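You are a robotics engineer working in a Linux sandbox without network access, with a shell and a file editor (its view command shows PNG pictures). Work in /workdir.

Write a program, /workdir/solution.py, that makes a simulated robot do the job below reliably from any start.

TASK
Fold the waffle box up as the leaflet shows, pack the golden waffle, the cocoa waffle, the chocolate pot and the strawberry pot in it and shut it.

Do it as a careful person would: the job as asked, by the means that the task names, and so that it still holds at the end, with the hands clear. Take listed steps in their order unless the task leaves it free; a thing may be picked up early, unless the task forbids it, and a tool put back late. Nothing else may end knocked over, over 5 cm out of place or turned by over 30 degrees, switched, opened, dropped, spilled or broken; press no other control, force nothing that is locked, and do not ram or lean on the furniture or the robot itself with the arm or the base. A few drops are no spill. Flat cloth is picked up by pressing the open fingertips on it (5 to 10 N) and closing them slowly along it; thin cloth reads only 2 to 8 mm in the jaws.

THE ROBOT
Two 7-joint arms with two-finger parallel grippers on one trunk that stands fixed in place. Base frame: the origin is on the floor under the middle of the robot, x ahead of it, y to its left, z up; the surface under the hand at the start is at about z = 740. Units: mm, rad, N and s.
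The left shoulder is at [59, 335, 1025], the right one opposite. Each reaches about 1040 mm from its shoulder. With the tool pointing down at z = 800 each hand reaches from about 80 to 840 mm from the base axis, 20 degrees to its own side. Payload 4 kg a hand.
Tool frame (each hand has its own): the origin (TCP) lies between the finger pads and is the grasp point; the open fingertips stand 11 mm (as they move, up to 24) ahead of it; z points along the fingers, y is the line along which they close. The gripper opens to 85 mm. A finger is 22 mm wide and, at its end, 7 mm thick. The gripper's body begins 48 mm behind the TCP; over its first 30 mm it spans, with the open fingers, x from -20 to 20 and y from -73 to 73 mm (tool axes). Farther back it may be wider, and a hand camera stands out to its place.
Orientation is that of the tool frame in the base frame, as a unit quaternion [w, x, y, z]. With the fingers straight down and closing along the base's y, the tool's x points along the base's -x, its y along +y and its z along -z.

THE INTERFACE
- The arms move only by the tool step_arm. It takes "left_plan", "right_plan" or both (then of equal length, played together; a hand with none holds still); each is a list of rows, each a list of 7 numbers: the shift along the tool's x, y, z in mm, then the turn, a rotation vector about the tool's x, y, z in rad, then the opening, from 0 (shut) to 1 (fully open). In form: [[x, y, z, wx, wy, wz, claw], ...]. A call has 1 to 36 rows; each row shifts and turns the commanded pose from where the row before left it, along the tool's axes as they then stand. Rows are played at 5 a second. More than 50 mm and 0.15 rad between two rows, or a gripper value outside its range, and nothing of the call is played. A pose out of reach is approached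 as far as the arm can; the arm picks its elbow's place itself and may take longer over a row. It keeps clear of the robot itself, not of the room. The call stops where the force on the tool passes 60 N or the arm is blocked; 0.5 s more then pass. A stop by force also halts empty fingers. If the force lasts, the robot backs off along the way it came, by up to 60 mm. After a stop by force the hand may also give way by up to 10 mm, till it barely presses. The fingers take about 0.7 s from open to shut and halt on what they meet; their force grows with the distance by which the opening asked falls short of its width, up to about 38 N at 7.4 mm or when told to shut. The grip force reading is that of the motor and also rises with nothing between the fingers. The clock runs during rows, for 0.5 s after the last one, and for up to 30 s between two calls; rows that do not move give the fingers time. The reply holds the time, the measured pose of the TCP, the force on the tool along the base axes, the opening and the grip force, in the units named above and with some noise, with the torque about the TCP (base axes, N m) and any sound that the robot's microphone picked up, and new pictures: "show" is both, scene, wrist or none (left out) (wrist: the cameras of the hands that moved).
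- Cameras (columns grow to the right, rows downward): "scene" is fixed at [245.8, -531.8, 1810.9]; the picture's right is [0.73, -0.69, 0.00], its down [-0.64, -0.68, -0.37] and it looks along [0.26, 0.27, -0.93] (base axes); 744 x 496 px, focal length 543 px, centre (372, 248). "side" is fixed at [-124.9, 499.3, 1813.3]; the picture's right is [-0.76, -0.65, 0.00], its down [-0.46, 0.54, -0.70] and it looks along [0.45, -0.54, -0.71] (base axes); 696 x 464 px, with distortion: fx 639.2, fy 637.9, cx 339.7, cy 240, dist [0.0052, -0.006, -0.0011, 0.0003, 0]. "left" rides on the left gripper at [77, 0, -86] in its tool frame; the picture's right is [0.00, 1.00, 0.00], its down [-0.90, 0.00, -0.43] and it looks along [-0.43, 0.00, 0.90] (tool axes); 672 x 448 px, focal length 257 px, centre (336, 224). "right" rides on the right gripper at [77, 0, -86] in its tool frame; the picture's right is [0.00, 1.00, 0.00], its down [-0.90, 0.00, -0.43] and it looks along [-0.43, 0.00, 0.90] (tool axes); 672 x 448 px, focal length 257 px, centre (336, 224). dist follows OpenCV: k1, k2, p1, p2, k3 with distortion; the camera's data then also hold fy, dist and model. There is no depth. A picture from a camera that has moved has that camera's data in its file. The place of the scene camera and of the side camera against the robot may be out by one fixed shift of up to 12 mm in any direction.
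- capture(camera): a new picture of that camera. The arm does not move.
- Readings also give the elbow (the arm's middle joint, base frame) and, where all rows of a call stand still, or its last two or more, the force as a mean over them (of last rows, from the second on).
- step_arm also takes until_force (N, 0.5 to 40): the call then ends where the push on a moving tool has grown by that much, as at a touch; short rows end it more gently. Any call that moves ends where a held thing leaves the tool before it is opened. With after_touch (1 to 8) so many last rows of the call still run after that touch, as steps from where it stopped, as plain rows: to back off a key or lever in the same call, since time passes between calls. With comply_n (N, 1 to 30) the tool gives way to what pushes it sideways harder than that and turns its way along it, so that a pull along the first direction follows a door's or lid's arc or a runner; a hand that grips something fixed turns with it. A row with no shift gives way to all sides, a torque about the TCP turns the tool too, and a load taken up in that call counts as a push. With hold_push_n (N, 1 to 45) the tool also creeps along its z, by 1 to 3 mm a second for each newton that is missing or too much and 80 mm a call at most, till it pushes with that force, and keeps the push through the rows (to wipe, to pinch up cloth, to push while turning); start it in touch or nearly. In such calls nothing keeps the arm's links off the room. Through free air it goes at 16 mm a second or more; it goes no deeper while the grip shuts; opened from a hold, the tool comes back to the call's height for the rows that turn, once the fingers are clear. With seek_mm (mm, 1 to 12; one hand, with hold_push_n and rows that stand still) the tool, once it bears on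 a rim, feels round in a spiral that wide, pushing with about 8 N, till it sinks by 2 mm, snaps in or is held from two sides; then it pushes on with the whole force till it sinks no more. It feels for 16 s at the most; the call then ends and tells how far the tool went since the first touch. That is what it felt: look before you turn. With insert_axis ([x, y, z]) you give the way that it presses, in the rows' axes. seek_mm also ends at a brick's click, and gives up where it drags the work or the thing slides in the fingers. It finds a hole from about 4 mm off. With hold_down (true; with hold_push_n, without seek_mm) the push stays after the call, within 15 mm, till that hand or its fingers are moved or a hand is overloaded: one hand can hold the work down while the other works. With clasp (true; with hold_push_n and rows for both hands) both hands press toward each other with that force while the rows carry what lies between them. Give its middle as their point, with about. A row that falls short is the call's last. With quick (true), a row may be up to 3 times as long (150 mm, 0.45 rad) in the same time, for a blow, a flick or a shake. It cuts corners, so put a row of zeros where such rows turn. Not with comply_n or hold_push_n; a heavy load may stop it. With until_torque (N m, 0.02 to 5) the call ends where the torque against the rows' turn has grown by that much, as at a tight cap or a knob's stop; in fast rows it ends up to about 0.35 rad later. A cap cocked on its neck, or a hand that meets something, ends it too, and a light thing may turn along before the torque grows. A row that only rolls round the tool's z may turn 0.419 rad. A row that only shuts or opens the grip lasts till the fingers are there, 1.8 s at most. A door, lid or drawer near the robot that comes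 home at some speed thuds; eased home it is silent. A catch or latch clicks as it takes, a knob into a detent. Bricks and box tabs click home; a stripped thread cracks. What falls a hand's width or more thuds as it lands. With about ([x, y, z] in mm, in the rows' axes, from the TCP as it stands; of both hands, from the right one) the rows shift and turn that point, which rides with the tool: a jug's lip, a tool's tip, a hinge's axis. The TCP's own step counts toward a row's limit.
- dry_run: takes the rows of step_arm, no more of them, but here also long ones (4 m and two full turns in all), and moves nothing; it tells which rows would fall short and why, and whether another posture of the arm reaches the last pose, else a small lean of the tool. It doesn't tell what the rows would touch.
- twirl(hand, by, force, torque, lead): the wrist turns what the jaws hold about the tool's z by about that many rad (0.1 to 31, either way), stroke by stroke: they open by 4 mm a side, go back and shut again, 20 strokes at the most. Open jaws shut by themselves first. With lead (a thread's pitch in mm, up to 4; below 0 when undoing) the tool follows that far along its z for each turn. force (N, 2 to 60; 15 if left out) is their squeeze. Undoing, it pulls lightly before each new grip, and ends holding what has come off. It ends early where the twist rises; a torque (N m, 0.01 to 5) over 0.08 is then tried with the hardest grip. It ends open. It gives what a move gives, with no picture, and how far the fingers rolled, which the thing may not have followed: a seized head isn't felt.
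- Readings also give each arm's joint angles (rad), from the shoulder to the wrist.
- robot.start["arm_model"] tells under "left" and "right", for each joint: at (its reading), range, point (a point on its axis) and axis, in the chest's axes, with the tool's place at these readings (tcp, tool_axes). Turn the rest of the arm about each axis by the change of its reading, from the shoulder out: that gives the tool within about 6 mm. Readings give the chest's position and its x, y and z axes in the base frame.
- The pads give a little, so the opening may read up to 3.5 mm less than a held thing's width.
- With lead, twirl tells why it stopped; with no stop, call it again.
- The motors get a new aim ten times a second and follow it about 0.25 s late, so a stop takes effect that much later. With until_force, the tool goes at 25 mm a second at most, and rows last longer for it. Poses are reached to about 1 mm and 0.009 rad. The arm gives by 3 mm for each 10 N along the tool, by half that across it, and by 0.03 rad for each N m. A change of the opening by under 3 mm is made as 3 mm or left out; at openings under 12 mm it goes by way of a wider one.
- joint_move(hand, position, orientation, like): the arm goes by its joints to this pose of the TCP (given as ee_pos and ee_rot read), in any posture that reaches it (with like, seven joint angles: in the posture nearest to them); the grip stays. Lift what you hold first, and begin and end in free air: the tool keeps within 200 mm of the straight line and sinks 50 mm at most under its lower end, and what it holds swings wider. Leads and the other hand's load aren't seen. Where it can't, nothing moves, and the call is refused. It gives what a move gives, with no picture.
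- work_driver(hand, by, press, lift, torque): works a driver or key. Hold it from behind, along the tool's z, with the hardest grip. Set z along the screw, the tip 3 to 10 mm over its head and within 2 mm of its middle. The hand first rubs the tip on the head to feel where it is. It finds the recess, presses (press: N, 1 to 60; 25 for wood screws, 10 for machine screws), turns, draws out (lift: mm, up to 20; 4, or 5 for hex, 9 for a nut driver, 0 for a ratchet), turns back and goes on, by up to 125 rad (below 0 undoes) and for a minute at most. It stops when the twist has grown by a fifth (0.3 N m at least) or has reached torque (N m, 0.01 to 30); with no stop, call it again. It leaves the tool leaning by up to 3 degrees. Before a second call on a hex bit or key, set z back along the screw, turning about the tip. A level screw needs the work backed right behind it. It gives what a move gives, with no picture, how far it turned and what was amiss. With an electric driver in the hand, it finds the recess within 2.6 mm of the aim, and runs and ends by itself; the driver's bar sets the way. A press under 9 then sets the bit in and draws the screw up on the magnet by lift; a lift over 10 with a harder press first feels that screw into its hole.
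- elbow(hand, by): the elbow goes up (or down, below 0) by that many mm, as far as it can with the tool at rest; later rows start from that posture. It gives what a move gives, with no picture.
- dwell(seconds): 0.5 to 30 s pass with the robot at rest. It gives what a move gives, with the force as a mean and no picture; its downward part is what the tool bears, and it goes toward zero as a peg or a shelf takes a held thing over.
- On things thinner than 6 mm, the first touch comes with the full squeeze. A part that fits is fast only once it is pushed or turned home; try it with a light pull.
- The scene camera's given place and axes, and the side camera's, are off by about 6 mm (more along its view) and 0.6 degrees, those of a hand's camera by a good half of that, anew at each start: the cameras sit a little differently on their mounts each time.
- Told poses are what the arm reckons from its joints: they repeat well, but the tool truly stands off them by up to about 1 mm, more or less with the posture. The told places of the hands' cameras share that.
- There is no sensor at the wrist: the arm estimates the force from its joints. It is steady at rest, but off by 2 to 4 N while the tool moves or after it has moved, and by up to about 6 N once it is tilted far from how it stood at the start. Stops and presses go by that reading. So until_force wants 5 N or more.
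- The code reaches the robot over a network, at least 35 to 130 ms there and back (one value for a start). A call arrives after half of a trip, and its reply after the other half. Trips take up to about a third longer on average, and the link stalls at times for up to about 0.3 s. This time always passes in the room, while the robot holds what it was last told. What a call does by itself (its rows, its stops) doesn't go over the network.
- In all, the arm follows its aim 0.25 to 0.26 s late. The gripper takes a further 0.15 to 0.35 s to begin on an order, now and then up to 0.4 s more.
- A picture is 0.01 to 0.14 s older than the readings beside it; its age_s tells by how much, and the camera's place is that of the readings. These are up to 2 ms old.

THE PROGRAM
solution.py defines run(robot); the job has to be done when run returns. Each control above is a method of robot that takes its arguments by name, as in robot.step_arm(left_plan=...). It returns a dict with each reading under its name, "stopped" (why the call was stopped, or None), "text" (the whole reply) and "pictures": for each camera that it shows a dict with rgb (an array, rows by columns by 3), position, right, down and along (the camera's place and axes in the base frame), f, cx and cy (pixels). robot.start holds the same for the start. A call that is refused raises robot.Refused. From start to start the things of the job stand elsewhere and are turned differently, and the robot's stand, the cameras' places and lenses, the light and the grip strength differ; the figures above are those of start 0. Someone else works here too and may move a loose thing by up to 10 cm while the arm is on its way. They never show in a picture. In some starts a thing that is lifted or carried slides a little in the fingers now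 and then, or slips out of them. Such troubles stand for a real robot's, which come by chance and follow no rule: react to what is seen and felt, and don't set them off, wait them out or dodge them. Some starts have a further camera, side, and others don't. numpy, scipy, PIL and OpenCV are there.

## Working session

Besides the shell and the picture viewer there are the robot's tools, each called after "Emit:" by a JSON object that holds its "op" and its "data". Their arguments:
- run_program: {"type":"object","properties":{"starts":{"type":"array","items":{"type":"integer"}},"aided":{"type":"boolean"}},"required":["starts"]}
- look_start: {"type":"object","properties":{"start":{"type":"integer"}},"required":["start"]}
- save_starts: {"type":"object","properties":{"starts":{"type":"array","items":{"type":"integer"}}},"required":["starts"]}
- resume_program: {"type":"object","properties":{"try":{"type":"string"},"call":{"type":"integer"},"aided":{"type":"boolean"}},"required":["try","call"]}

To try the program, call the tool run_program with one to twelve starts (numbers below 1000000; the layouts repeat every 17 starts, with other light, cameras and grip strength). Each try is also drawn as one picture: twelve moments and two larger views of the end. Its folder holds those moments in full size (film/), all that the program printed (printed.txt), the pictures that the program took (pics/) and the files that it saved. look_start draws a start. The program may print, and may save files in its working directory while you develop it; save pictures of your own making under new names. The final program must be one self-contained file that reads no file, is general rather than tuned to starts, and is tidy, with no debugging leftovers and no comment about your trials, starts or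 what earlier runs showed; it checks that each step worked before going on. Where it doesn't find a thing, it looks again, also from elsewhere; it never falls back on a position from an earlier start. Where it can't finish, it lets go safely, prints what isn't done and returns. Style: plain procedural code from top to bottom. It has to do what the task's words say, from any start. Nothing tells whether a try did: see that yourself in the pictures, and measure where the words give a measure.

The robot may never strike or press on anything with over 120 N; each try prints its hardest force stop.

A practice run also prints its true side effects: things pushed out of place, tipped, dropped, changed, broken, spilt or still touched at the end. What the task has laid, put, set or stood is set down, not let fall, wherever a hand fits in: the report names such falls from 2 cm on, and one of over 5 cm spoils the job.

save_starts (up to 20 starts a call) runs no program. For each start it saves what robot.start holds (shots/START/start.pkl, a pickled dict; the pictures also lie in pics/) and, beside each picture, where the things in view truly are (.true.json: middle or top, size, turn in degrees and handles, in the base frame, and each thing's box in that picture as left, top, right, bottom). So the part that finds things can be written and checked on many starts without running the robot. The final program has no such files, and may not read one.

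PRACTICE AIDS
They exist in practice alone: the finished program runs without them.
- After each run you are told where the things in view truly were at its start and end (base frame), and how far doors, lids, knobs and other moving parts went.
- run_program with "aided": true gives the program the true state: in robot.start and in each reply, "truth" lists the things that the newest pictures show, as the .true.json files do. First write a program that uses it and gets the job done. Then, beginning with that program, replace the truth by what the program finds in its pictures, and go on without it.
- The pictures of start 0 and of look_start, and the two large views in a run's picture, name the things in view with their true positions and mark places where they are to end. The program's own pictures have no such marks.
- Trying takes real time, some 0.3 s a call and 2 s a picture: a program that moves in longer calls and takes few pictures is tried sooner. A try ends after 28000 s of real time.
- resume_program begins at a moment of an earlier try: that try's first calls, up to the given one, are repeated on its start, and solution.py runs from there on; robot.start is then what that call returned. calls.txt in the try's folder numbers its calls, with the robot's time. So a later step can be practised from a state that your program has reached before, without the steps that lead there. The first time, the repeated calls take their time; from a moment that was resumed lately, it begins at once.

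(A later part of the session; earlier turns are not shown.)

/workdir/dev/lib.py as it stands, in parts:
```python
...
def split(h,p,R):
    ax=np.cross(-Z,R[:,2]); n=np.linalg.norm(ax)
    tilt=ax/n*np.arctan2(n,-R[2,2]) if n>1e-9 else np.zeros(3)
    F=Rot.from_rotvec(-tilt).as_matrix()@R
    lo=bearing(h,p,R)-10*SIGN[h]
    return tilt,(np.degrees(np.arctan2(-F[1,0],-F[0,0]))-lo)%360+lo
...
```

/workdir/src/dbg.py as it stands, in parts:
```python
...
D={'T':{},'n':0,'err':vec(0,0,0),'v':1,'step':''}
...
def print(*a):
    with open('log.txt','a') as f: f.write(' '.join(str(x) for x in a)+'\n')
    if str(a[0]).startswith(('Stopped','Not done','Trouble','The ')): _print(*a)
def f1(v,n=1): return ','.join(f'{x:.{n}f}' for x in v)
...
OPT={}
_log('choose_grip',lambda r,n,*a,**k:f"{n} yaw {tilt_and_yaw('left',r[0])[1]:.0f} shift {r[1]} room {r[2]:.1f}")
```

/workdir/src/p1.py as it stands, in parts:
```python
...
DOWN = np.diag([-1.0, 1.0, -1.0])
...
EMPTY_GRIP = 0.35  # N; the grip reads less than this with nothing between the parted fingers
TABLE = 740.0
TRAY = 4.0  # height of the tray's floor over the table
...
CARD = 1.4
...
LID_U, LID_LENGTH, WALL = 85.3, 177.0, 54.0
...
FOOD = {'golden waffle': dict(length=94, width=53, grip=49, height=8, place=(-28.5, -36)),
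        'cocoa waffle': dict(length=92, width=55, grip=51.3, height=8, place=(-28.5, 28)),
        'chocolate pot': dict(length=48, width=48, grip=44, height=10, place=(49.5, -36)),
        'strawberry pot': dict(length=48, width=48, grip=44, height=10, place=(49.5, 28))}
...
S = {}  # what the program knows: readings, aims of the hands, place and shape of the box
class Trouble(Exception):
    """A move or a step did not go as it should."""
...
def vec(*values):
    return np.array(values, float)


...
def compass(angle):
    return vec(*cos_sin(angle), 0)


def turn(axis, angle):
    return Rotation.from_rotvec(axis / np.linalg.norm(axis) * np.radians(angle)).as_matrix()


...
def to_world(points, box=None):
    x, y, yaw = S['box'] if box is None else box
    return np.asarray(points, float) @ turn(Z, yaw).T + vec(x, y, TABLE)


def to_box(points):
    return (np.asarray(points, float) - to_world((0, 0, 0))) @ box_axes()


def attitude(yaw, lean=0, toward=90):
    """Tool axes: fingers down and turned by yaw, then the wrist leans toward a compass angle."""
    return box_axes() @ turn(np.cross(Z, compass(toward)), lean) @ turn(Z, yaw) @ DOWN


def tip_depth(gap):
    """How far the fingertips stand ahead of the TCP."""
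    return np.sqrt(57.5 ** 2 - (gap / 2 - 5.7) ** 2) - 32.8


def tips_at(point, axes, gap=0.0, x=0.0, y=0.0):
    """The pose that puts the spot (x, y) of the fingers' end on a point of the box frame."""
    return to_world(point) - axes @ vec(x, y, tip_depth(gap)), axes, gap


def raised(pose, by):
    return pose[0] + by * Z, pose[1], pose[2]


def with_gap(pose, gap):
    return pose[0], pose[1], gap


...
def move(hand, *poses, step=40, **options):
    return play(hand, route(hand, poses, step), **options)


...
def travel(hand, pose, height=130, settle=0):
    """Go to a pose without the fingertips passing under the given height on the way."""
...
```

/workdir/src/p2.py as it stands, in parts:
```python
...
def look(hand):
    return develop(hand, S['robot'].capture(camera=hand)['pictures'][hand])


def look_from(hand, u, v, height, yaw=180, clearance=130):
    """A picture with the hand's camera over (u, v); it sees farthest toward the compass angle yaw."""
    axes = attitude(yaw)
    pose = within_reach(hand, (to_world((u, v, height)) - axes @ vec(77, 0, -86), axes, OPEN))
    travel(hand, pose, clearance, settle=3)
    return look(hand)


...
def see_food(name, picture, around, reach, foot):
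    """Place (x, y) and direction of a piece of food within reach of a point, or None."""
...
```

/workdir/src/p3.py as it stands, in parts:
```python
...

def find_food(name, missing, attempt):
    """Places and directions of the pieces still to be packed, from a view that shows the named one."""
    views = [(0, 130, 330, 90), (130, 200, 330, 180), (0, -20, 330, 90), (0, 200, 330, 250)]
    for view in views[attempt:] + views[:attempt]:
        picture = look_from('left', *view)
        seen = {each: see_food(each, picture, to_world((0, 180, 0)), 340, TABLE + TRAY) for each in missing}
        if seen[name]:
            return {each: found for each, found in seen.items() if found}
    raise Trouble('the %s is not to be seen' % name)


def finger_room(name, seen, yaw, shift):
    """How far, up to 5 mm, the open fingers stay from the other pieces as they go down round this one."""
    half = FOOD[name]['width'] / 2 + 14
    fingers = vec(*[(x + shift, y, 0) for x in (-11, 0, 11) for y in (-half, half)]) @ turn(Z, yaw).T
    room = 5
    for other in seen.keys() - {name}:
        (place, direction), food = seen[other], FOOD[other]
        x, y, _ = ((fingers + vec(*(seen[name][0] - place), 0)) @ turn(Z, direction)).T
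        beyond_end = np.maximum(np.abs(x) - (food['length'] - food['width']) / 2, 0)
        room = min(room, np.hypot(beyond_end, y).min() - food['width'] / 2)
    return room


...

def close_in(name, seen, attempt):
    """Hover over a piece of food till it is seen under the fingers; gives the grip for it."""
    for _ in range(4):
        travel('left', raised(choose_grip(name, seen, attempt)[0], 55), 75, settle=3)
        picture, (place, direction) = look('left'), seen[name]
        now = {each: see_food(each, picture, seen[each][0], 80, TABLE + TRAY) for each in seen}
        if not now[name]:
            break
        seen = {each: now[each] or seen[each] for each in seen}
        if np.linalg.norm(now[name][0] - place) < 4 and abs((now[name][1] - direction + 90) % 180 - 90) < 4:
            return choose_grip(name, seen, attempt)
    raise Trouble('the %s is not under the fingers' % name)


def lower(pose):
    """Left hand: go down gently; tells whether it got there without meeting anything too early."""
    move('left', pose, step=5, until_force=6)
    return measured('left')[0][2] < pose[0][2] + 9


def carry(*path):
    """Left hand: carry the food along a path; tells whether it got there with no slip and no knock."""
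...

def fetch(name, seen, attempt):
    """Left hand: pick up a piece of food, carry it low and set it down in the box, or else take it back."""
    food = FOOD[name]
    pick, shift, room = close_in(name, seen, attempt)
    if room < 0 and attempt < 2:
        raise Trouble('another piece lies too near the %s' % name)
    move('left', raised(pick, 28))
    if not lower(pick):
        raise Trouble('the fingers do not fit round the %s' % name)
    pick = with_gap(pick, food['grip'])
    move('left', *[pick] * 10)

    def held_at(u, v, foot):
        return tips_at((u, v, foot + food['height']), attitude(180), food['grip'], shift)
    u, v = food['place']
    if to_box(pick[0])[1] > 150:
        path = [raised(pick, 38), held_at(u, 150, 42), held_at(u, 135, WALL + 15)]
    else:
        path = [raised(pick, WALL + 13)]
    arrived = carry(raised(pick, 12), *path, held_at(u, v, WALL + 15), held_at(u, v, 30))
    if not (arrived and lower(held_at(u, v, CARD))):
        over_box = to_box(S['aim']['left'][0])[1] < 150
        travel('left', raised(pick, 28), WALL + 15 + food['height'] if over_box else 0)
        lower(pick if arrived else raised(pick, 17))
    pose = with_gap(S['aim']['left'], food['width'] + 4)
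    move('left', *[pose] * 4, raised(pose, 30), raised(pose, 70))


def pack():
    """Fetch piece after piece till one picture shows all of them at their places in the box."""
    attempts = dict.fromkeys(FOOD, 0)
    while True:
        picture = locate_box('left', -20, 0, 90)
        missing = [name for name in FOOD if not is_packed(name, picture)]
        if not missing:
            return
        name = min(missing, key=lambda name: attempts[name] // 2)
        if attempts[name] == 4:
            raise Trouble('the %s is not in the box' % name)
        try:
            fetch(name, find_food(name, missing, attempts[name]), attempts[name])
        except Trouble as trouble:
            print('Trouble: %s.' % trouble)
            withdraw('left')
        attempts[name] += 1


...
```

```bash
cd /workdir && python3 - <<'E'
p='src/p3.py';s=open(p).read()
old=s[s.index("def finger_room("):s.index("def close_in(")]
new='''def fingers_fit(name, seen, yaw, shift):
    """Whether the open fingers, going down round this piece, stay clear of the others."""
    half = FOOD[name]['width'] / 2 + 14
    fingers = vec(*[(x + shift, y, 0) for x in (-11, 0, 11) for y in (-half, half)]) @ turn(Z, yaw).T
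    for other in seen.keys() - {name}:
        (place, direction), food = seen[other], FOOD[other]
        x, y, _ = ((fingers + vec(*(seen[name][0] - place), 0)) @ turn(Z, direction)).T
        beyond_end = np.maximum(np.abs(x) - (food['length'] - food['width']) / 2, 0)
        if np.hypot(beyond_end, y).min() < food['width'] / 2 + 3:
            return False
    return True


def choose_grip(name, seen, attempt):
    """A pose to grip a piece with room for the fingers, and the way from the piece's middle to it."""
    food, (place, direction) = FOOD[name], seen[name]
    if 'waffle' in name:
        grips = [((direction - 45) % 180 + 45, shift) for shift in ((0, -15, 15, -28, 28) if attempt > 1 else (0,))]
    else:
        grips = [(yaw, 0) for yaw in np.roll((135, 90, 180, 112, 157, 67, 202, 45), -attempt)]
    for yaw, shift in grips:
        if fingers_fit(name, seen, yaw, shift):
            middle, aside = vec(*place, TABLE + TRAY + food['height'] + tip_depth(food['grip'])), shift * compass(yaw)
            return (middle + aside, turn(Z, yaw) @ DOWN, food['width'] + 14), aside
    raise Trouble('another piece lies too near the %s' % name)


'''
s=s.replace(old,new)
old=s[s.index("def fetch("):s.index("def pack(")]
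new='''def deliver(food, pick):
    """Left hand: carry the gripped food low and bring it down in the box, or else take it back."""
    def held_at(u, v, foot):
        return tips_at((u, v, foot + food['height']), attitude(180), food['grip'])
    u, v = food['place']
    if to_box(pick[0])[1] > 150:
        path = [raised(pick, 38), held_at(u, 150, 42), held_at(u, 135, WALL + 15)]
    else:
        path = [raised(pick, WALL + 13)]
    arrived = carry(raised(pick, 12), *path, held_at(u, v, WALL + 15), held_at(u, v, 30))
    if not (arrived and lower(held_at(u, v, CARD))):
        over_box = to_box(S['aim']['left'][0])[1] < 150
        travel('left', raised(pick, 28), WALL + 15 + food['height'] if over_box else 0)
        lower(pick if arrived else raised(pick, 17))


def fetch(name, seen, attempt):
    """Left hand: put a piece of food in the box; one that can be gripped only by an end is just drawn free."""
    food = FOOD[name]
    pick, aside = close_in(name, seen, attempt)
    move('left', raised(pick, 28))
    if not lower(pick):
        raise Trouble('the fingers do not fit round the %s' % name)
    pick = with_gap(pick, food['grip'])
    move('left', *[pick] * 10)
    if aside.any():
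        move('left', (pick[0] + 1.4 * aside, *pick[1:]), step=4)
    else:
        deliver(food, pick)
    pose = with_gap(S['aim']['left'], food['width'] + 4)
    move('left', *[pose] * 4, raised(pose, 30), raised(pose, 70))


'''
s=s.replace(old,new)
open(p,'w').write(s)
p='src/dbg.py';s=open(p).read()
s=s.replace("shift {r[1]} room {r[2]:.1f}","aside {f1(r[1],0)}")
open(p,'w').write(s)
E
cat > x3.py <<'E'
_pack=pack
def pack():
    if not D.get('set'):
        D['set']=1
        seen=find_food('chocolate pot',list(FOOD),0)
        c,d=seen['cocoa waffle']
        pick,_=close_in('chocolate pot',seen,2)
        move('left',raised(pick,28));lower(pick);pick=with_gap(pick,44);move('left',*[pick]*10)
        goal=vec(*c,pick[0][2])+58.5*compass(d+90)+12*compass(d)
        put=(goal,turn(Z,d+90)@DOWN,44)
        move('left',raised(pick,35),raised(put,35),raised(put,10));lower(put)
        put=with_gap(S['aim']['left'],52);move('left',*[put]*4,raised(put,70))
        pick,_=close_in('golden waffle',seen,0)
        move('left',raised(pick,28));lower(pick);pick=with_gap(pick,49);move('left',*[pick]*10)
        goal=vec(*c,pick[0][2])-65*compass(d+90)-36*compass(d)
        put=(goal,turn(Z,d)@DOWN,49)
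        move('left',raised(pick,3),raised(put,3),step=4);lower(put)
        put=with_gap(S['aim']['left'],57);move('left',*[put]*4,raised(put,70))
    _pack()
E
./b v -r 079_start155 7 -x x3.py
```

```text
runs/079_start155 resume at call 200
```

Emit:
{"op": "resume_program", "data": {"try": "079_start155", "call": 200, "aided": true}}

```text
start 155: the program ran to its end; ended at 774 s after 158 calls; force stops 0; side effects: none; picture: runs/082_start155/film.png
truly, at the start (base frame, mm): waffle box middle [492.0, -183.0, 741.0], turned 151.0 degrees; golden waffle middle [622.0, 131.0, 754.0], turned -89.0 degrees; waffle box inside top [492.0, -184.0, 742.0], turned 151.0 degrees; cocoa waffle middle [535.0, 136.0, 754.0], turned -98.0 degrees; chocolate pot middle [452.0, 184.0, 755.0], turned -94.0 degrees; strawberry pot middle [447.0, 100.0, 755.0], turned -94.0 degrees; order tray middle [537.0, 136.0, 746.0], turned -94.0 degrees; waffle box back wall middle [435.0, -288.0, 741.0], turned to -0.0 degrees (shut 90.0, open 0.0); waffle box left side middle [594.0, -239.0, 741.0], turned to -0.0 degrees (shut 90.0, open 0.0); waffle box left back ear middle [537.0, -343.0, 741.0], turned to 0.0 degrees (shut 90.0, open 0.0); waffle box right side middle [391.0, -128.0, 741.0], turned to -0.0 degrees (shut 90.0, open 0.0); waffle box right back ear middle [335.0, -232.0, 741.0], turned to 0.0 degrees (shut 90.0, open 0.0); waffle box front wall middle [549.0, -79.0, 741.0], turned to -0.0 degrees (shut 90.0, open 0.0); waffle box lid middle [380.0, -390.0, 741.0], turned to 0.0 degrees (shut 90.0, open 0.0); waffle box left front ear middle [651.0, -134.0, 741.0], turned to -0.0 degrees (shut 90.0, open 0.0); waffle box wall top middle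 [563.0, -53.0, 741.0], turned to 0.0 degrees (shut 90.0, open 0.0)
truly, at the end (base frame, mm): waffle box middle [477.0, -123.0, 741.0], turned -178.0 degrees; golden waffle middle [452.0, -164.0, 752.0], turned 2.0 degrees; waffle box inside top [477.0, -125.0, 742.0], turned -178.0 degrees; cocoa waffle middle [448.0, -94.0, 752.0], turned 2.0 degrees; chocolate pot middle [526.0, -156.0, 753.0], turned -108.0 degrees; strawberry pot middle [526.0, -89.0, 753.0], turned -2.0 degrees; order tray middle [547.0, 127.0, 746.0], turned -107.0 degrees; waffle box wall top middle [475.0, -33.0, 795.0], turned to 84.5 degrees (shut 90.0, open 0.0); waffle box inner wall middle [475.0, -36.0, 769.0], turned to 94.7 degrees (shut 90.0, open 0.0); waffle box right back ear middle [420.0, -215.0, 768.0], turned to 89.6 degrees (shut 90.0, open 0.0); waffle box back wall middle [480.0, -215.0, 768.0], turned to 90.0 degrees (shut 90.0, open 0.0); waffle box lid flap middle [475.0, -39.0, 766.0], turned to 88.3 degrees (shut 90.0, open 0.0); waffle box left back ear middle [540.0, -211.0, 768.0], turned to 89.6 degrees (shut 90.0, open 0.0); waffle box lid middle [477.0, -127.0, 792.0], turned to 92.0 degrees (shut 90.0, open 0.0); waffle box right lid wing middle [393.0, -126.0, 770.0], turned to 91.4 degrees (shut 90.0, open 0.0); waffle box leaflet middle [813.0, -468.0, 873.0], turned -71.0 degrees
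truly, parts that move: waffle box back wall turns from 90 (shut) to 0 (open) degrees: -0 at the start, -0 to 90.5 on the way, 90 at the end; waffle box left side turns from 90 (shut) to 0 (open) degrees: -0 at the start, -0 to 89.4 on the way, 89.4 at the end; waffle box left back ear turns from 90 (shut) to 0 (open) degrees: 0 at the start, 0 to 90 on the way, 89.6 at the end; waffle box right side turns from 90 (shut) to 0 (open) degrees: -0 at the start, -0 to 89.4 on the way, 89.4 at the end; waffle box right back ear turns from 90 (shut) to 0 (open) degrees: 0 at the start, 0 to 90 on the way, 89.6 at the end; waffle box front wall turns from 90 (shut) to 0 (open) degrees: -0 at the start, -0 to 89.5 on the way, 89.5 at the end; waffle box lid turns from 90 (shut) to 0 (open) degrees: 0 at the start, 0 to 92 on the way, 92 at the end; waffle box left front ear turns from 90 (shut) to 0 (open) degrees: -0 at the start, -0 to 89.6 on the way, 89.6 at the end
Trouble: another piece lies too near the golden waffle.
Trouble: another piece lies too near the golden waffle.
Trouble: another piece lies too near the cocoa waffle.
Trouble: another piece lies too near the cocoa waffle.
Trouble: another piece lies too near the chocolate pot.
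Trouble: another piece lies too near the chocolate pot.
Trouble: another piece lies too near the cocoa waffle.
Trouble: another piece lies too near the cocoa waffle.
Trouble: the golden waffle is not in the box.
```

```bash
cd /workdir && sed 's/ q=.*ey=[-0-9]*//' runs/082_start155/log.txt | cut -c1-110 | grep -v "None" | grep -v track_box | sed -n 20,170p
```

```text
#210 step L 11,286,106 F=1,-1,-1 w=52.4/0.1
  > choose_grip golden waffle yaw 88 aside 0,0,0
#211 step L 154,256,87 F=1,1,2 w=67.2/0.1 bw=28
#212 capt left box 477.3,-128.9,1.8 miss -0.1,-0.7,0.3
  > see_food golden waffle 622.4,131.8 yaw 91 MISS 0.4,0.8
  > see_food cocoa waffle 532.8,135.6 yaw 91 MISS -1.2,-0.4
  > see_food chocolate pot 477.0,155.0 yaw 0 MISS 1.0,-1.0
  > choose_grip golden waffle yaw 91 aside -0,0,0
#213 step L 156,256,61 F=1,-1,1 w=67.2/0.0
#214 step L 155,256,32 F=-0,2,2 w=67.2/0.1
#215 step L 155,256,32 F=-0,2,2 w=47.6/2.3
#216 step L 124,217,35 F=0,1,2 w=47.6/2.4
#217 step L 124,216,32 F=0,2,2 w=47.6/2.0
#218 step L 124,217,103 F=1,0,-0 w=57.6/0.0
#219 step L 1,57,242 F=1,0,1 w=85.2/0.3
#220 capt left box 477.2,-128.5,1.7 miss -0.1,-1.2,0.4
#221 step L 1,207,242 F=1,-0,2 w=85.2/0.0
#222 capt left box 477.1,-128.4,1.8 miss -0.4,0.7,0.1
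  > see_food golden waffle 592.0,91.3 yaw 80 MISS -1.0,0.3
  > see_food cocoa waffle 532.3,137.4 yaw 80 MISS -0.7,0.4
  > see_food chocolate pot 475.0,156.0 yaw 0 MISS -1.0,0.0
  > see_food strawberry pot 447.0,100.0 yaw 0 MISS 0.0,0.0
Trouble: another piece lies too near the golden waffle.
#223 step L 1,207,242 F=1,-0,2 w=85.2/0.1
#224 step L 1,57,242 F=1,0,0 w=85.2/0.1
#225 capt left box 477.2,-128.5,1.7 miss -0.5,0.8,0.2
#226 step L 54,200,243 F=1,-2,-1 w=85.2/0.1
#227 capt left box 477.2,-128.6,1.8 miss -0.6,1.3,0.0
  > see_food golden waffle 592.1,91.1 yaw 83 MISS -0.9,0.1
  > see_food cocoa waffle 532.1,137.1 yaw 82 MISS -0.9,0.1
  > see_food chocolate pot 475.0,155.0 yaw 0 MISS -1.0,-1.0
  > see_food strawberry pot 447.0,99.0 yaw 0 MISS 0.0,-1.0
Trouble: another piece lies too near the golden waffle.
#228 step L 54,200,243 F=1,-2,-1 w=85.2/0.0
#229 step L 1,57,242 F=2,-1,0 w=85.2/0.1
#230 capt left box 477.2,-128.5,1.7 miss -0.6,1.2,0.1
#231 step L 1,206,243 F=-0,0,1 w=85.2/0.1
#232 capt left box 477.1,-128.4,1.8 miss -0.2,0.9,0.2
  > see_food golden waffle 592.2,91.3 yaw 81 MISS -0.8,0.3
  > see_food cocoa waffle 532.4,137.2 yaw 80 MISS -0.6,0.2
  > see_food chocolate pot 476.0,156.0 yaw 0 MISS 0.0,0.0
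  > see_food strawberry pot 446.0,100.0 yaw 0 MISS -1.0,0.0
Trouble: another piece lies too near the cocoa waffle.
#233 step L 1,206,242 F=-0,0,1 w=85.2/0.0
#234 step L 1,57,242 F=1,-0,2 w=85.2/0.1
#235 capt left box 477.3,-128.7,1.6 miss -0.5,1.2,0.4
#236 step L 54,199,242 F=1,-2,1 w=85.2/0.1
#237 capt left box 477.2,-128.6,1.8 miss -0.5,1.0,0.1
  > see_food golden waffle 592.4,90.8 yaw 83 MISS -0.6,-0.2
  > see_food cocoa waffle 532.4,137.1 yaw 83 MISS -0.6,0.1
  > see_food chocolate pot 475.0,156.0 yaw 0 MISS -1.0,0.0
  > see_food strawberry pot 447.0,100.0 yaw 0 MISS 0.0,0.0
Trouble: another piece lies too near the cocoa waffle.
#238 step L 54,200,242 F=1,-2,1 w=85.2/0.1
#239 step L 2,56,242 F=2,0,1 w=85.2/0.0
#240 capt left box 477.3,-128.7,1.6 miss -0.7,1.0,0.3
#241 step L 1,206,242 F=1,2,2 w=85.2/0.0
#242 capt left box 477.1,-128.4,1.8 miss -0.3,0.8,0.1
  > see_food golden waffle 592.3,90.9 yaw 80 MISS -0.7,-0.1
  > see_food cocoa waffle 532.4,137.0 yaw 80 MISS -0.6,0.0
  > see_food chocolate pot 475.0,156.0 yaw 0 MISS -1.0,0.0
  > see_food strawberry pot 447.0,100.0 yaw 0 MISS 0.0,0.0
Trouble: another piece lies too near the chocolate pot.
#243 step L 1,206,242 F=1,2,2 w=85.2/0.0
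#244 step L 1,57,242 F=1,1,1 w=85.2/0.1
#245 capt left box 477.2,-128.5,1.7 miss -0.4,0.9,0.2
#246 step L 54,199,242 F=1,-1,1 w=85.2/0.1
#247 capt left box 477.2,-128.6,1.8 miss -0.4,0.9,0.1
  > see_food golden waffle 592.2,90.8 yaw 83 MISS -0.8,-0.2
  > see_food cocoa waffle 532.2,137.2 yaw 82 MISS -0.8,0.2
  > see_food chocolate pot 475.0,156.0 yaw 0 MISS -1.0,0.0
  > see_food strawberry pot 447.0,100.0 yaw 0 MISS 0.0,0.0
  > choose_grip chocolate pot yaw 202 aside -0,-0,0
#248 step L 9,283,89 F=1,-2,2 w=62.4/0.1
#249 capt left box 477.2,-128.6,1.8 miss -0.4,0.9,0.1
  > see_food golden waffle 592.3,89.9 yaw 89 MISS -0.7,-1.1
  > see_food cocoa waffle 532.3,136.6 yaw 82 MISS -0.7,-0.4
  > see_food chocolate pot 476.0,157.0 yaw 0 MISS 0.0,1.0
Trouble: another piece lies too near the chocolate pot.
#250 step L 9,283,148 F=1,1,2 w=72.4/0.0
#251 step L 1,56,242 F=2,1,0 w=85.2/0.0
#252 capt left box 477.2,-128.5,1.7 miss -0.4,0.8,0.2
#253 step L 0,207,242 F=1,-1,1 w=85.2/0.0
#254 capt left box 477.1,-128.4,1.8 miss -0.2,1.0,0.0
  > see_food golden waffle 592.1,90.9 yaw 80 MISS -0.9,-0.1
  > see_food cocoa waffle 532.3,137.0 yaw 80 MISS -0.7,0.0
  > see_food chocolate pot 475.0,156.0 yaw 0 MISS -1.0,0.0
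  > see_food strawberry pot 447.0,100.0 yaw 0 MISS 0.0,0.0
  > choose_grip strawberry pot yaw 90 aside 0,0,0
#255 step L -22,228,90 F=2,-1,1 w=62.4/0.0
#256 capt left box 477.3,-128.7,1.6 miss -0.4,1.2,0.2
  > see_food golden waffle 592.2,91.5 yaw 77 MISS -0.8,0.5
  > see_food cocoa waffle 537.2,130.0 yaw 76 MISS 4.2,-7.0
  > see_food chocolate pot 474.0,156.0 yaw 0 MISS -2.0,0.0
  > see_food strawberry pot 447.0,99.0 yaw 0 MISS 0.0,-1.0
  > choose_grip strawberry pot yaw 90 aside 0,0,0
#257 step L -22,227,63 F=1,2,2 w=62.4/0.3
#258 step L -22,227,34 F=1,0,1 w=62.4/0.0
#259 step L -22,227,35 F=1,0,2 w=47.6/17.3
#260 step L 51,28,60 F=1,-1,1 w=47.6/18.8
#261 step L 50,28,33 F=0,-1,4 w=47.6/18.1
#262 step L 50,27,102 F=1,-0,2 w=52.4/0.0
#263 step L 0,56,242 F=2,-1,0 w=85.2/0.0
#264 capt left box 477.2,-128.5,1.7 miss -0.3,1.1,0.1
  > see_food strawberry pot 525.0,-97.0 yaw 0 MISS -1.0,1.0
#265 step L 1,57,242 F=2,-1,0 w=85.2/0.0
#266 capt left box 477.2,-128.5,1.7 miss -0.4,1.1,0.2
  > see_food golden waffle 591.7,89.8 yaw 79 MISS -1.3,-1.2
  > see_food cocoa waffle 531.6,135.7 yaw 81 MISS -1.4,-1.3
  > see_food chocolate pot 473.0,156.0 yaw 0 MISS -3.0,0.0
  > choose_grip golden waffle yaw 79 aside -3,-15,-0
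#267 step L 119,198,87 F=-1,-0,2 w=67.2/0.1
#268 capt left box 477.2,-128.5,1.7 miss -0.4,1.1,0.2
  > see_food golden waffle 593.2,91.3 yaw 82 MISS 0.2,0.3
  > see_food chocolate pot 476.0,155.0 yaw 0 MISS 0.0,-1.0
  > choose_grip golden waffle yaw 82 aside -2,-15,-0
#269 step L 122,199,60 F=2,-1,2 w=67.2/0.1
#270 step L 122,200,32 F=0,-1,0 w=67.2/0.1
#271 step L 122,200,32 F=0,-1,1 w=47.6/1.8
#272 step L 118,180,32 F=-1,-1,1 w=47.6/2.4
#273 step L 119,179,102 F=1,-0,0 w=57.6/0.0
#274 step L 0,56,242 F=-0,-0,2 w=85.2/0.0
#275 capt left box 477.3,-128.7,1.6 miss -0.5,1.3,0.3
  > see_food strawberry pot 526.0,-97.0 yaw 0 MISS 0.0,1.0
#276 step L -26,127,242 F=3,-1,1 w=85.2/0.0
#277 capt left box 477.2,-128.5,1.7 miss -0.3,1.0,0.3
  > see_food golden waffle 589.3,70.8 yaw 83 MISS -1.7,-0.2
  > see_food cocoa waffle 529.3,111.7 yaw 88 MISS -4.7,-14.3
  > choose_grip golden waffle yaw 83 aside -4,-28,-0
#278 step L 115,166,86 F=1,-0,1 w=67.2/0.0
#279 capt left box 477.2,-128.6,1.8 miss -0.3,1.1,0.2
  > see_food golden waffle 590.6,72.5 yaw 82 MISS -0.4,1.5
  > choose_grip golden waffle yaw 82 aside -4,-28,-0
#280 step L 117,167,60 F=1,2,2 w=67.2/0.0
#281 step L 117,168,32 F=1,0,2 w=67.2/0.2
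#282 step L 117,168,32 F=1,0,3 w=47.6/2.2
#283 step L 110,129,32 F=2,0,4 w=47.6/2.0
#284 step L 109,130,102 F=-1,0,-0 w=57.2/0.1
#285 step L 1,57,242 F=2,-0,2 w=85.2/0.1
#286 capt left box 477.2,-128.5,1.7 miss -0.3,1.0,0.3
  > see_food strawberry pot 525.0,-97.0 yaw 0 MISS -1.0,1.0
#287 step L 1,56,242 F=1,0,2 w=85.2/0.1
#288 capt left box 477.2,-128.5,1.7 miss -0.4,1.2,0.6
  > see_food golden waffle 584.5,32.8 yaw 80 MISS -1.5,-0.2
  > see_food cocoa waffle 533.6,95.4 yaw 74 MISS -1.4,-0.6
  > see_food chocolate pot 480.0,123.0 yaw 0 MISS -2.0,-1.0
Trouble: another piece lies too near the cocoa waffle.
#289 step L 1,56,242 F=1,0,2 w=85.2/0.0
#290 step L 1,56,242 F=1,0,2 w=85.2/0.1
#291 capt left box 477.2,-128.5,1.7 miss -0.4,1.2,0.6
  > see_food strawberry pot 525.0,-97.0 yaw 0 MISS -1.0,1.0
```

```bash
cd /workdir && python3 - <<'E'
p='src/p3.py';s=open(p).read()
old=s[s.index("def find_food("):s.index("def fingers_fit(")]
new='''def find_food(names, first_view):
    """Places and directions of these pieces of food, from as many views as it takes."""
    views, seen = [(0, 130, 330, 90), (130, 200, 330, 180), (0, -20, 330, 90), (0, 200, 330, 250)], dict.fromkeys(names)
    for view in views[first_view:] + views[:first_view]:
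        picture = look_from('left', *view)
        seen = {name: seen[name] or see_food(name, picture, to_world((0, 180, 0)), 340, TABLE + TRAY) for name in seen}
        if all(seen.values()):
            break
    if not any(seen.values()):
        raise Trouble('the %s is not to be seen' % names[0])
    return {name: found for name, found in seen.items() if found}


'''
s=s.replace(old,new)
old=s[s.index("def choose_grip("):s.index("def close_in(")]
new='''def free_grips(name, seen, attempt=0):
    """Yaws of the hand, and shifts from the middle of a piece, at which the fingers have room."""
    if 'waffle' in name:
        grips = [((seen[name][1] - 45) % 180 + 45, shift) for shift in (0, -15, 15, -28, 28)]
    else:
        grips = [(yaw, 0) for yaw in np.roll((135, 90, 180, 112, 157, 67, 202, 45), -attempt)]
    return [grip for grip in grips if fingers_fit(name, seen, *grip)]


def choose_grip(name, seen, attempt):
    """The pose to grip a piece; for a grip off its middle, also the step that draws it free."""
    food, place, grips = FOOD[name], seen[name][0], free_grips(name, seen, attempt)
    if not grips:
        raise Trouble('another piece lies too near the %s' % name)
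    yaw, shift = grips[0]
    middle = vec(*place, TABLE + TRAY + food['height'] + tip_depth(food['grip']))
    pose = middle + shift * compass(yaw), turn(Z, yaw) @ DOWN, food['width'] + 14
    if not shift:
        return pose, None
    away = min((place - seen[other][0] for other in seen if other != name), key=np.linalg.norm)
    return pose, 16 * np.sign(away @ pose[1][:2, 1]) * pose[1][:, 1]


'''
s=s.replace(old,new)
s=s.replace('''    if aside.any():
        move('left', (pick[0] + 1.4 * aside, *pick[1:]), step=4)
    else:
        deliver(food, pick)
''','''    if aside is None:
        deliver(food, pick)
    else:
        move('left', (pick[0] + aside, *pick[1:]), step=4)
''')
s=s.replace('''        name = min(missing, key=lambda name: attempts[name] // 2)
''','''        seen = find_food(missing, max(attempts[name] for name in missing))
        name = min(seen, key=lambda name: (attempts[name] // 2, all(shift for _, shift in free_grips(name, seen))))
''')
s=s.replace("fetch(name, find_food(name, missing, attempts[name]), attempts[name])","fetch(name, seen, attempts[name])")
open(p,'w').write(s)
p='src/dbg.py';s=open(p).read()
s=s.replace("aside {f1(r[1],0)}","aside {r[1]}")
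open(p,'w').write(s)
E
sed -i "s/find_food('chocolate pot',list(FOOD),0)/find_food(list(FOOD),0)/" x3.py; ./b v -r 079_start155 7 -x x3.py; awk 'length>120' src/p[123].py
```

```text
runs/079_start155 resume at call 200
```

Emit:
{"op": "resume_program", "data": {"try": "079_start155", "call": 200, "aided": true}}

```text
start 155: the program ran to its end; ended at 705 s after 110 calls; force stops 0; side effects: none; picture: runs/083_start155/film.png
truly, at the start (base frame, mm): waffle box middle [492.0, -183.0, 741.0], turned 151.0 degrees; golden waffle middle [622.0, 131.0, 754.0], turned -89.0 degrees; waffle box inside top [492.0, -184.0, 742.0], turned 151.0 degrees; cocoa waffle middle [535.0, 136.0, 754.0], turned -98.0 degrees; chocolate pot middle [452.0, 184.0, 755.0], turned -94.0 degrees; strawberry pot middle [447.0, 100.0, 755.0], turned -94.0 degrees; order tray middle [537.0, 136.0, 746.0], turned -94.0 degrees; waffle box back wall middle [435.0, -288.0, 741.0], turned to -0.0 degrees (shut 90.0, open 0.0); waffle box left side middle [594.0, -239.0, 741.0], turned to -0.0 degrees (shut 90.0, open 0.0); waffle box left back ear middle [537.0, -343.0, 741.0], turned to 0.0 degrees (shut 90.0, open 0.0); waffle box right side middle [391.0, -128.0, 741.0], turned to -0.0 degrees (shut 90.0, open 0.0); waffle box right back ear middle [335.0, -232.0, 741.0], turned to 0.0 degrees (shut 90.0, open 0.0); waffle box front wall middle [549.0, -79.0, 741.0], turned to -0.0 degrees (shut 90.0, open 0.0); waffle box lid middle [380.0, -390.0, 741.0], turned to 0.0 degrees (shut 90.0, open 0.0); waffle box left front ear middle [651.0, -134.0, 741.0], turned to -0.0 degrees (shut 90.0, open 0.0); waffle box wall top middle [563.0, -53.0, 741.0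], turned to 0.0 degrees (shut 90.0, open 0.0)
truly, at the end (base frame, mm): waffle box middle [476.0, -122.0, 741.0], turned -179.0 degrees; golden waffle middle [450.0, -164.0, 752.0], turned 1.0 degrees; waffle box inside top [476.0, -124.0, 742.0], turned -179.0 degrees; cocoa waffle middle [448.0, -93.0, 752.0], turned 1.0 degrees; chocolate pot middle [526.0, -156.0, 753.0], turned -10.0 degrees; strawberry pot middle [523.0, -92.0, 753.0], turned -2.0 degrees; order tray middle [538.0, 141.0, 746.0], turned -94.0 degrees; waffle box wall top middle [474.0, -32.0, 795.0], turned to 84.3 degrees (shut 90.0, open 0.0); waffle box front wall middle [474.0, -30.0, 768.0], turned to 89.5 degrees (shut 90.0, open 0.0); waffle box inner wall middle [474.0, -35.0, 769.0], turned to 94.9 degrees (shut 90.0, open 0.0); waffle box right back ear middle [418.0, -214.0, 768.0], turned to 89.6 degrees (shut 90.0, open 0.0); waffle box back wall middle [478.0, -215.0, 768.0], turned to 90.0 degrees (shut 90.0, open 0.0); waffle box lid flap middle [474.0, -38.0, 766.0], turned to 88.3 degrees (shut 90.0, open 0.0); waffle box left back ear middle [538.0, -211.0, 768.0], turned to 89.6 degrees (shut 90.0, open 0.0); waffle box lid middle [476.0, -126.0, 792.0], turned to 92.0 degrees (shut 90.0, open 0.0); waffle box right lid wing middle [392.0, -125.0, 770.0], turned to 91.3 degrees (shut 90.0, open 0.0)
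truly, parts that move: waffle box back wall turns from 90 (shut) to 0 (open) degrees: -0 at the start, -0 to 90.4 on the way, 90 at the end; waffle box left side turns from 90 (shut) to 0 (open) degrees: -0 at the start, -0 to 89.4 on the way, 89.4 at the end; waffle box left back ear turns from 90 (shut) to 0 (open) degrees: 0 at the start, 0 to 89.6 on the way, 89.6 at the end; waffle box right side turns from 90 (shut) to 0 (open) degrees: -0 at the start, -0 to 89.4 on the way, 89.4 at the end; waffle box right back ear turns from 90 (shut) to 0 (open) degrees: 0 at the start, 0 to 90 on the way, 89.6 at the end; waffle box front wall turns from 90 (shut) to 0 (open) degrees: -0 at the start, -0 to 89.5 on the way, 89.5 at the end; waffle box lid turns from 90 (shut) to 0 (open) degrees: 0 at the start, 0 to 92 on the way, 92 at the end; waffle box left front ear turns from 90 (shut) to 0 (open) degrees: -0 at the start, -0 to 89.6 on the way, 89.6 at the end
```

```bash
cd /workdir && sed 's/ q=.*ey=[-0-9]*//' runs/083_start155/log.txt | cut -c1-110 | grep -v "None$" | grep -v track_box | grep -v capt | sed -n 28,110p
```

```text
#220 step L -0,57,244 F=2,0,-0 w=85.2/0.1
#222 step L -1,207,244 F=2,0,1 w=85.2/0.1
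  > see_food golden waffle 591.0,90.9 yaw 80 MISS -2.0,-0.1
  > see_food cocoa waffle 532.1,136.9 yaw 80 MISS -0.9,-0.1
  > see_food chocolate pot 475.0,156.0 yaw 0 MISS 0.0,-1.0
  > see_food strawberry pot 447.0,100.0 yaw 0 MISS 0.0,0.0
#224 step L -22,228,92 F=0,0,0 w=62.4/0.0
  > see_food golden waffle 592.1,91.6 yaw 76 MISS -0.9,0.6
  > see_food cocoa waffle 537.8,130.4 yaw 76 MISS 4.8,-6.6
  > see_food chocolate pot 474.0,156.0 yaw 0 MISS -1.0,-1.0
  > see_food strawberry pot 447.0,99.0 yaw 0 MISS 0.0,-1.0
#226 step L -22,227,65 F=1,-0,1 w=62.4/0.0
#227 step L -23,227,36 F=2,0,2 w=62.4/0.1
#228 step L -23,227,36 F=2,-0,2 w=47.6/17.8
#229 step L 49,27,62 F=-0,1,1 w=47.6/17.8
#230 step L 50,27,34 F=3,-3,2 w=47.6/18.3
#231 step L 49,28,103 F=2,-0,-0 w=52.4/0.1
#232 step L -0,57,245 F=1,-1,1 w=85.2/0.0
  > see_food strawberry pot 523.0,-98.0 yaw 0 MISS -1.0,0.0
#234 step L -0,207,245 F=0,-2,2 w=85.2/0.0
  > see_food golden waffle 591.5,91.7 yaw 80 MISS -1.5,0.7
  > see_food cocoa waffle 532.4,137.2 yaw 80 MISS -0.6,0.2
  > see_food chocolate pot 475.0,158.0 yaw 0 MISS 0.0,1.0
#236 step L 7,285,92 F=3,-0,1 w=62.4/0.0
  > see_food cocoa waffle 533.0,138.0 yaw 82 MISS -0.0,1.0
  > see_food chocolate pot 476.0,156.0 yaw 0 MISS 1.0,-1.0
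#238 step L 8,283,65 F=2,-0,1 w=62.4/0.0
#239 step L 9,284,36 F=1,1,1 w=62.4/0.0
#240 step L 9,284,37 F=1,1,1 w=44.4/0.1
#241 step L 49,-36,63 F=1,1,3 w=44.4/0.1
#242 step L 49,-36,34 F=-0,-0,1 w=44.4/0.0
#243 step L 50,-35,104 F=1,-1,0 w=52.4/0.0
#244 step L -1,57,245 F=1,-0,1 w=85.2/0.0
  > see_food strawberry pot 523.0,-97.0 yaw 0 MISS -1.0,0.0
#246 step L 53,200,245 F=2,-1,1 w=85.2/0.0
  > see_food golden waffle 591.9,91.0 yaw 82 MISS -1.1,-0.0
  > see_food cocoa waffle 532.5,136.8 yaw 83 MISS -0.5,-0.2
  > see_food chocolate pot 449.0,82.0 yaw 0 MISS 0.0,-1.0
#248 step L -22,210,93 F=1,1,2 w=62.4/0.0
  > see_food golden waffle 591.3,91.4 yaw 76 MISS -1.7,0.4
  > see_food chocolate pot 448.0,83.0 yaw 0 MISS -1.0,0.0
#250 step L -23,211,66 F=-0,-1,0 w=62.4/0.1
#251 step L -22,212,38 F=0,0,2 w=62.4/0.0
#252 step L -22,212,38 F=0,0,2 w=46.8/17.8
#253 step L 49,-36,64 F=2,-2,0 w=46.8/17.6
#254 step L 49,-35,36 F=1,0,4 w=46.8/17.4
#255 step L 48,-35,104 F=1,-1,-0 w=52.0/0.1
#256 step L -1,57,245 F=1,-1,1 w=84.8/0.1
  > see_food chocolate pot 527.0,-161.0 yaw 0 MISS -1.0,1.0
  > see_food strawberry pot 523.0,-97.0 yaw 0 MISS -1.0,0.0
#258 step L -1,208,245 F=1,-0,1 w=84.8/0.0
  > see_food golden waffle 591.4,91.2 yaw 80 MISS -1.6,0.2
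  > see_food cocoa waffle 532.5,136.9 yaw 81 MISS -0.5,-0.1
  > choose_grip golden waffle yaw 80 aside [15.74012364 -2.87202154 -0.        ]
#260 step L 118,201,89 F=1,-0,0 w=66.8/0.1
  > see_food golden waffle 592.6,91.4 yaw 82 MISS -0.4,0.4
  > choose_grip golden waffle yaw 82 aside [15.83928694 -2.2620763  -0.        ]
#262 step L 120,200,63 F=1,-2,0 w=66.8/0.0
#263 step L 120,200,34 F=3,-0,2 w=66.8/0.1
#264 step L 120,200,35 F=3,-1,2 w=49.6/1.5
#265 step L 135,198,35 F=1,1,1 w=49.6/1.0
#266 step L 135,198,104 F=-1,-0,1 w=57.2/0.1
#267 step L -1,57,245 F=1,-1,1 w=85.2/0.0
  > see_food chocolate pot 527.0,-160.0 yaw 0 MISS -1.0,2.0
  > see_food strawberry pot 523.0,-97.0 yaw 0 MISS -1.0,0.0
#269 step L 52,201,245 F=1,-1,1 w=85.2/0.1
  > see_food golden waffle 606.2,89.0 yaw 82 MISS -0.8,0.0
  > see_food cocoa waffle 532.4,136.9 yaw 82 MISS -0.6,-0.1
#271 step L 136,212,89 F=2,-0,2 w=67.2/0.1
  > see_food golden waffle 607.1,89.8 yaw 82 MISS 0.1,0.8
  > see_food cocoa waffle 526.8,127.3 yaw 105 MISS -6.2,-9.7
#273 step L 137,213,63 F=2,-1,0 w=67.2/0.0
#274 step L 136,213,33 F=2,1,1 w=67.2/0.1
#275 step L 136,213,33 F=2,0,0 w=49.6/0.9 STOP stopped in row 7 (left hand): the held thing left the tool; the
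#276 step L 138,213,33 F=2,0,-0 w=49.2/1.0
#277 step L -29,-36,59 F=1,-1,-0 w=49.2/0.1
#278 step L -29,-36,31 F=1,-1,1 w=49.2/1.2
#279 step L -29,-35,101 F=-1,2,-1 w=57.2/0.1
#280 step L -0,57,243 F=-1,-1,0 w=85.2/0.1
  > see_food golden waffle 450.0,-163.5 yaw 2 MISS 0.0,0.5
  > see_food chocolate pot 527.0,-160.0 yaw 0 MISS -1.0,2.0
  > see_food strawberry pot 523.0,-97.0 yaw 0 MISS -1.0,0.0
#282 step L -0,208,243 F=0,-2,-1 w=85.2/0.0
```

```bash
cd /workdir && python3 - <<'E'
import glob,re,numpy as np
R={}
for f in sorted(glob.glob('runs/0[78]*/log.txt')):
    prev=None
    for l in open(f):
        m=re.match(r'#(\d+) step L (\S+) F=\S+ w=([\d.]+)/([\d.]+)',l)
        if not m: continue
        z=float(m[2].split(',')[2]);w,F=float(m[3]),float(m[4])
        if prev and prev[0]>61 and prev[0]<71 and prev[1]<42 and z<45 and 40<w<55:
            R.setdefault(round(prev[0]/2.2),[]).append((F,w,f.split('/')[1],m[1],'STOP' in l))
        prev=(w,z)
for k,v in R.items():
    v.sort();print(k*2.2,len(v),v[:6],np.percentile([x[0] for x in v],[50,100]))
E
```

```text
68.2 41 [(0.0, 50.4, '077_start145', '189', True), (0.1, 51.7, '079_start104', '189', True), (0.1, 52.9, '077_start144', '189', True), (0.2, 52.7, '077_start141', '203', True), (0.6, 51.3, '075_start125', '180', True), (0.7, 51.6, '079_start155', '219', False)] [ 1.2 15.2]
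61.60000000000001 45 [(0.1, 44.4, '083_start155', '240', False), (0.2, 44.4, '079_start155', '239', False), (4.4, 47.2, '073_start130', '214', False), (5.2, 47.2, '073_start130', '203', False), (16.5, 47.7, '077_start137', '218', False), (16.8, 47.7, '077_start137', '205', False)] [17.8 20.8]
66.0 4 [(1.5, 49.6, '083_start155', '264', False), (1.5, 49.7, '077_start140', '195', False), (1.6, 49.2, '077_start137', '180', False), (1.7, 49.3, '074_start131', '182', False)] [1.55 1.7 ]
```

```bash
cd /workdir && sed 's/ q=.*ey=[-0-9]*//' runs/079_start155/log.txt | grep -A22 '^#236' | grep -v None | cut -c1-100; python3 - <<'E'
p='src/p3.py';s=open(p).read()
old=s[s.index("def close_in("):s.index("def lower(")]
new='''def close_in(name, seen, attempt):
    """Come down over a piece of food till it is seen just under the fingers; gives the grip for it."""
    for height, clearance in ((55, 75), (28, 0), (28, 0), (28, 0), (28, 0)):
        travel('left', raised(choose_grip(name, seen, attempt)[0], height), clearance, settle=3)
        picture, (place, direction) = look('left'), seen[name]
        now = {each: see_food(each, picture, seen[each][0], 80, TABLE + TRAY) for each in seen}
        if not now[name]:
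            break
        seen = {each: now[each] or seen[each] for each in seen}
        turned = (now[name][1] - direction + 90) % 180 - 90
        if not clearance and np.linalg.norm(now[name][0] - place) < 4 and abs(turned) < 4:
            return choose_grip(name, seen, attempt)
    raise Trouble('the %s is not under the fingers' % name)


'''
s=s.replace(old,new)
s=s.replace('''    move('left', *[pick] * 10)
''','''    if move('left', *[pick] * 10)['left_gripper_force'] < EMPTY_GRIP:
        raise Trouble('the %s is not between the fingers' % name)
''')
s=s.replace('''    views, seen = [(0, 130, 330, 90), (130, 200, 330, 180), (0, -20, 330, 90), (0, 200, 330, 250)], dict.fromkeys(names)
''','''    views = [(0, 130, 330, 90), (130, 200, 330, 180), (0, -20, 330, 90), (0, 200, 330, 250)]
    seen = dict.fromkeys(names)
''')
open(p,'w').write(s)
E
./b v; awk 'length>120' src/p[123].py
```

```text
#236 capt left box 477.0,-127.8,1.7 miss -0.2,1.2,0.2
  > see_food strawberry pot 447.0,99.0 yaw 0 MISS 0.0,-1.0
  > choose_grip strawberry pot yaw 135 shift 0 room 5.0
#237 step L -22,227,64 F=1,-0,1 w=62.4/0.0
#238 step L -22,227,35 F=1,1,2 w=62.4/0.0
#239 step L -22,228,35 F=1,1,2 w=44.4/0.2
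#240 step L 50,30,62 F=1,-0,1 w=44.4/0.1
#241 step L 51,29,32 F=1,0,1 w=44.4/0.0
#242 step L 50,29,102 F=1,0,1 w=52.4/0.0
#243 step L 2,58,244 F=-0,0,0 w=85.2/0.0
#244 capt left box 476.9,-127.7,1.7 miss -0.1,1.1,0.1
  > track_box True box 476.7,-126.9,1.8 MISS -0.2,0.8,0.1
  > see_food golden waffle 452.8,-169.2 yaw 2 MISS -0.2,0.8
  > see_food cocoa waffle 450.4,-99.3 yaw 2 MISS -0.6,0.7
  > see_food chocolate pot 529.0,-158.0 yaw 0 MISS 0.0,1.0
  > see_food strawberry pot 517.0,131.0 yaw 0 MISS -1.0,-2.0
  > choose_grip strawberry pot yaw 90 shift 0 room 5.0
#245 step L 49,258,91 F=-0,-2,2 w=62.4/0.1
#246 capt left box 477.1,-128.0,2.0 miss -0.4,1.1,-0.2
  > see_food strawberry pot 516.0,133.0 yaw 0 MISS -2.0,0.0
  > choose_grip strawberry pot yaw 90 shift 0 room 5.0
#247 step L 48,259,63 F=1,-1,1 w=62.4/0.0
```

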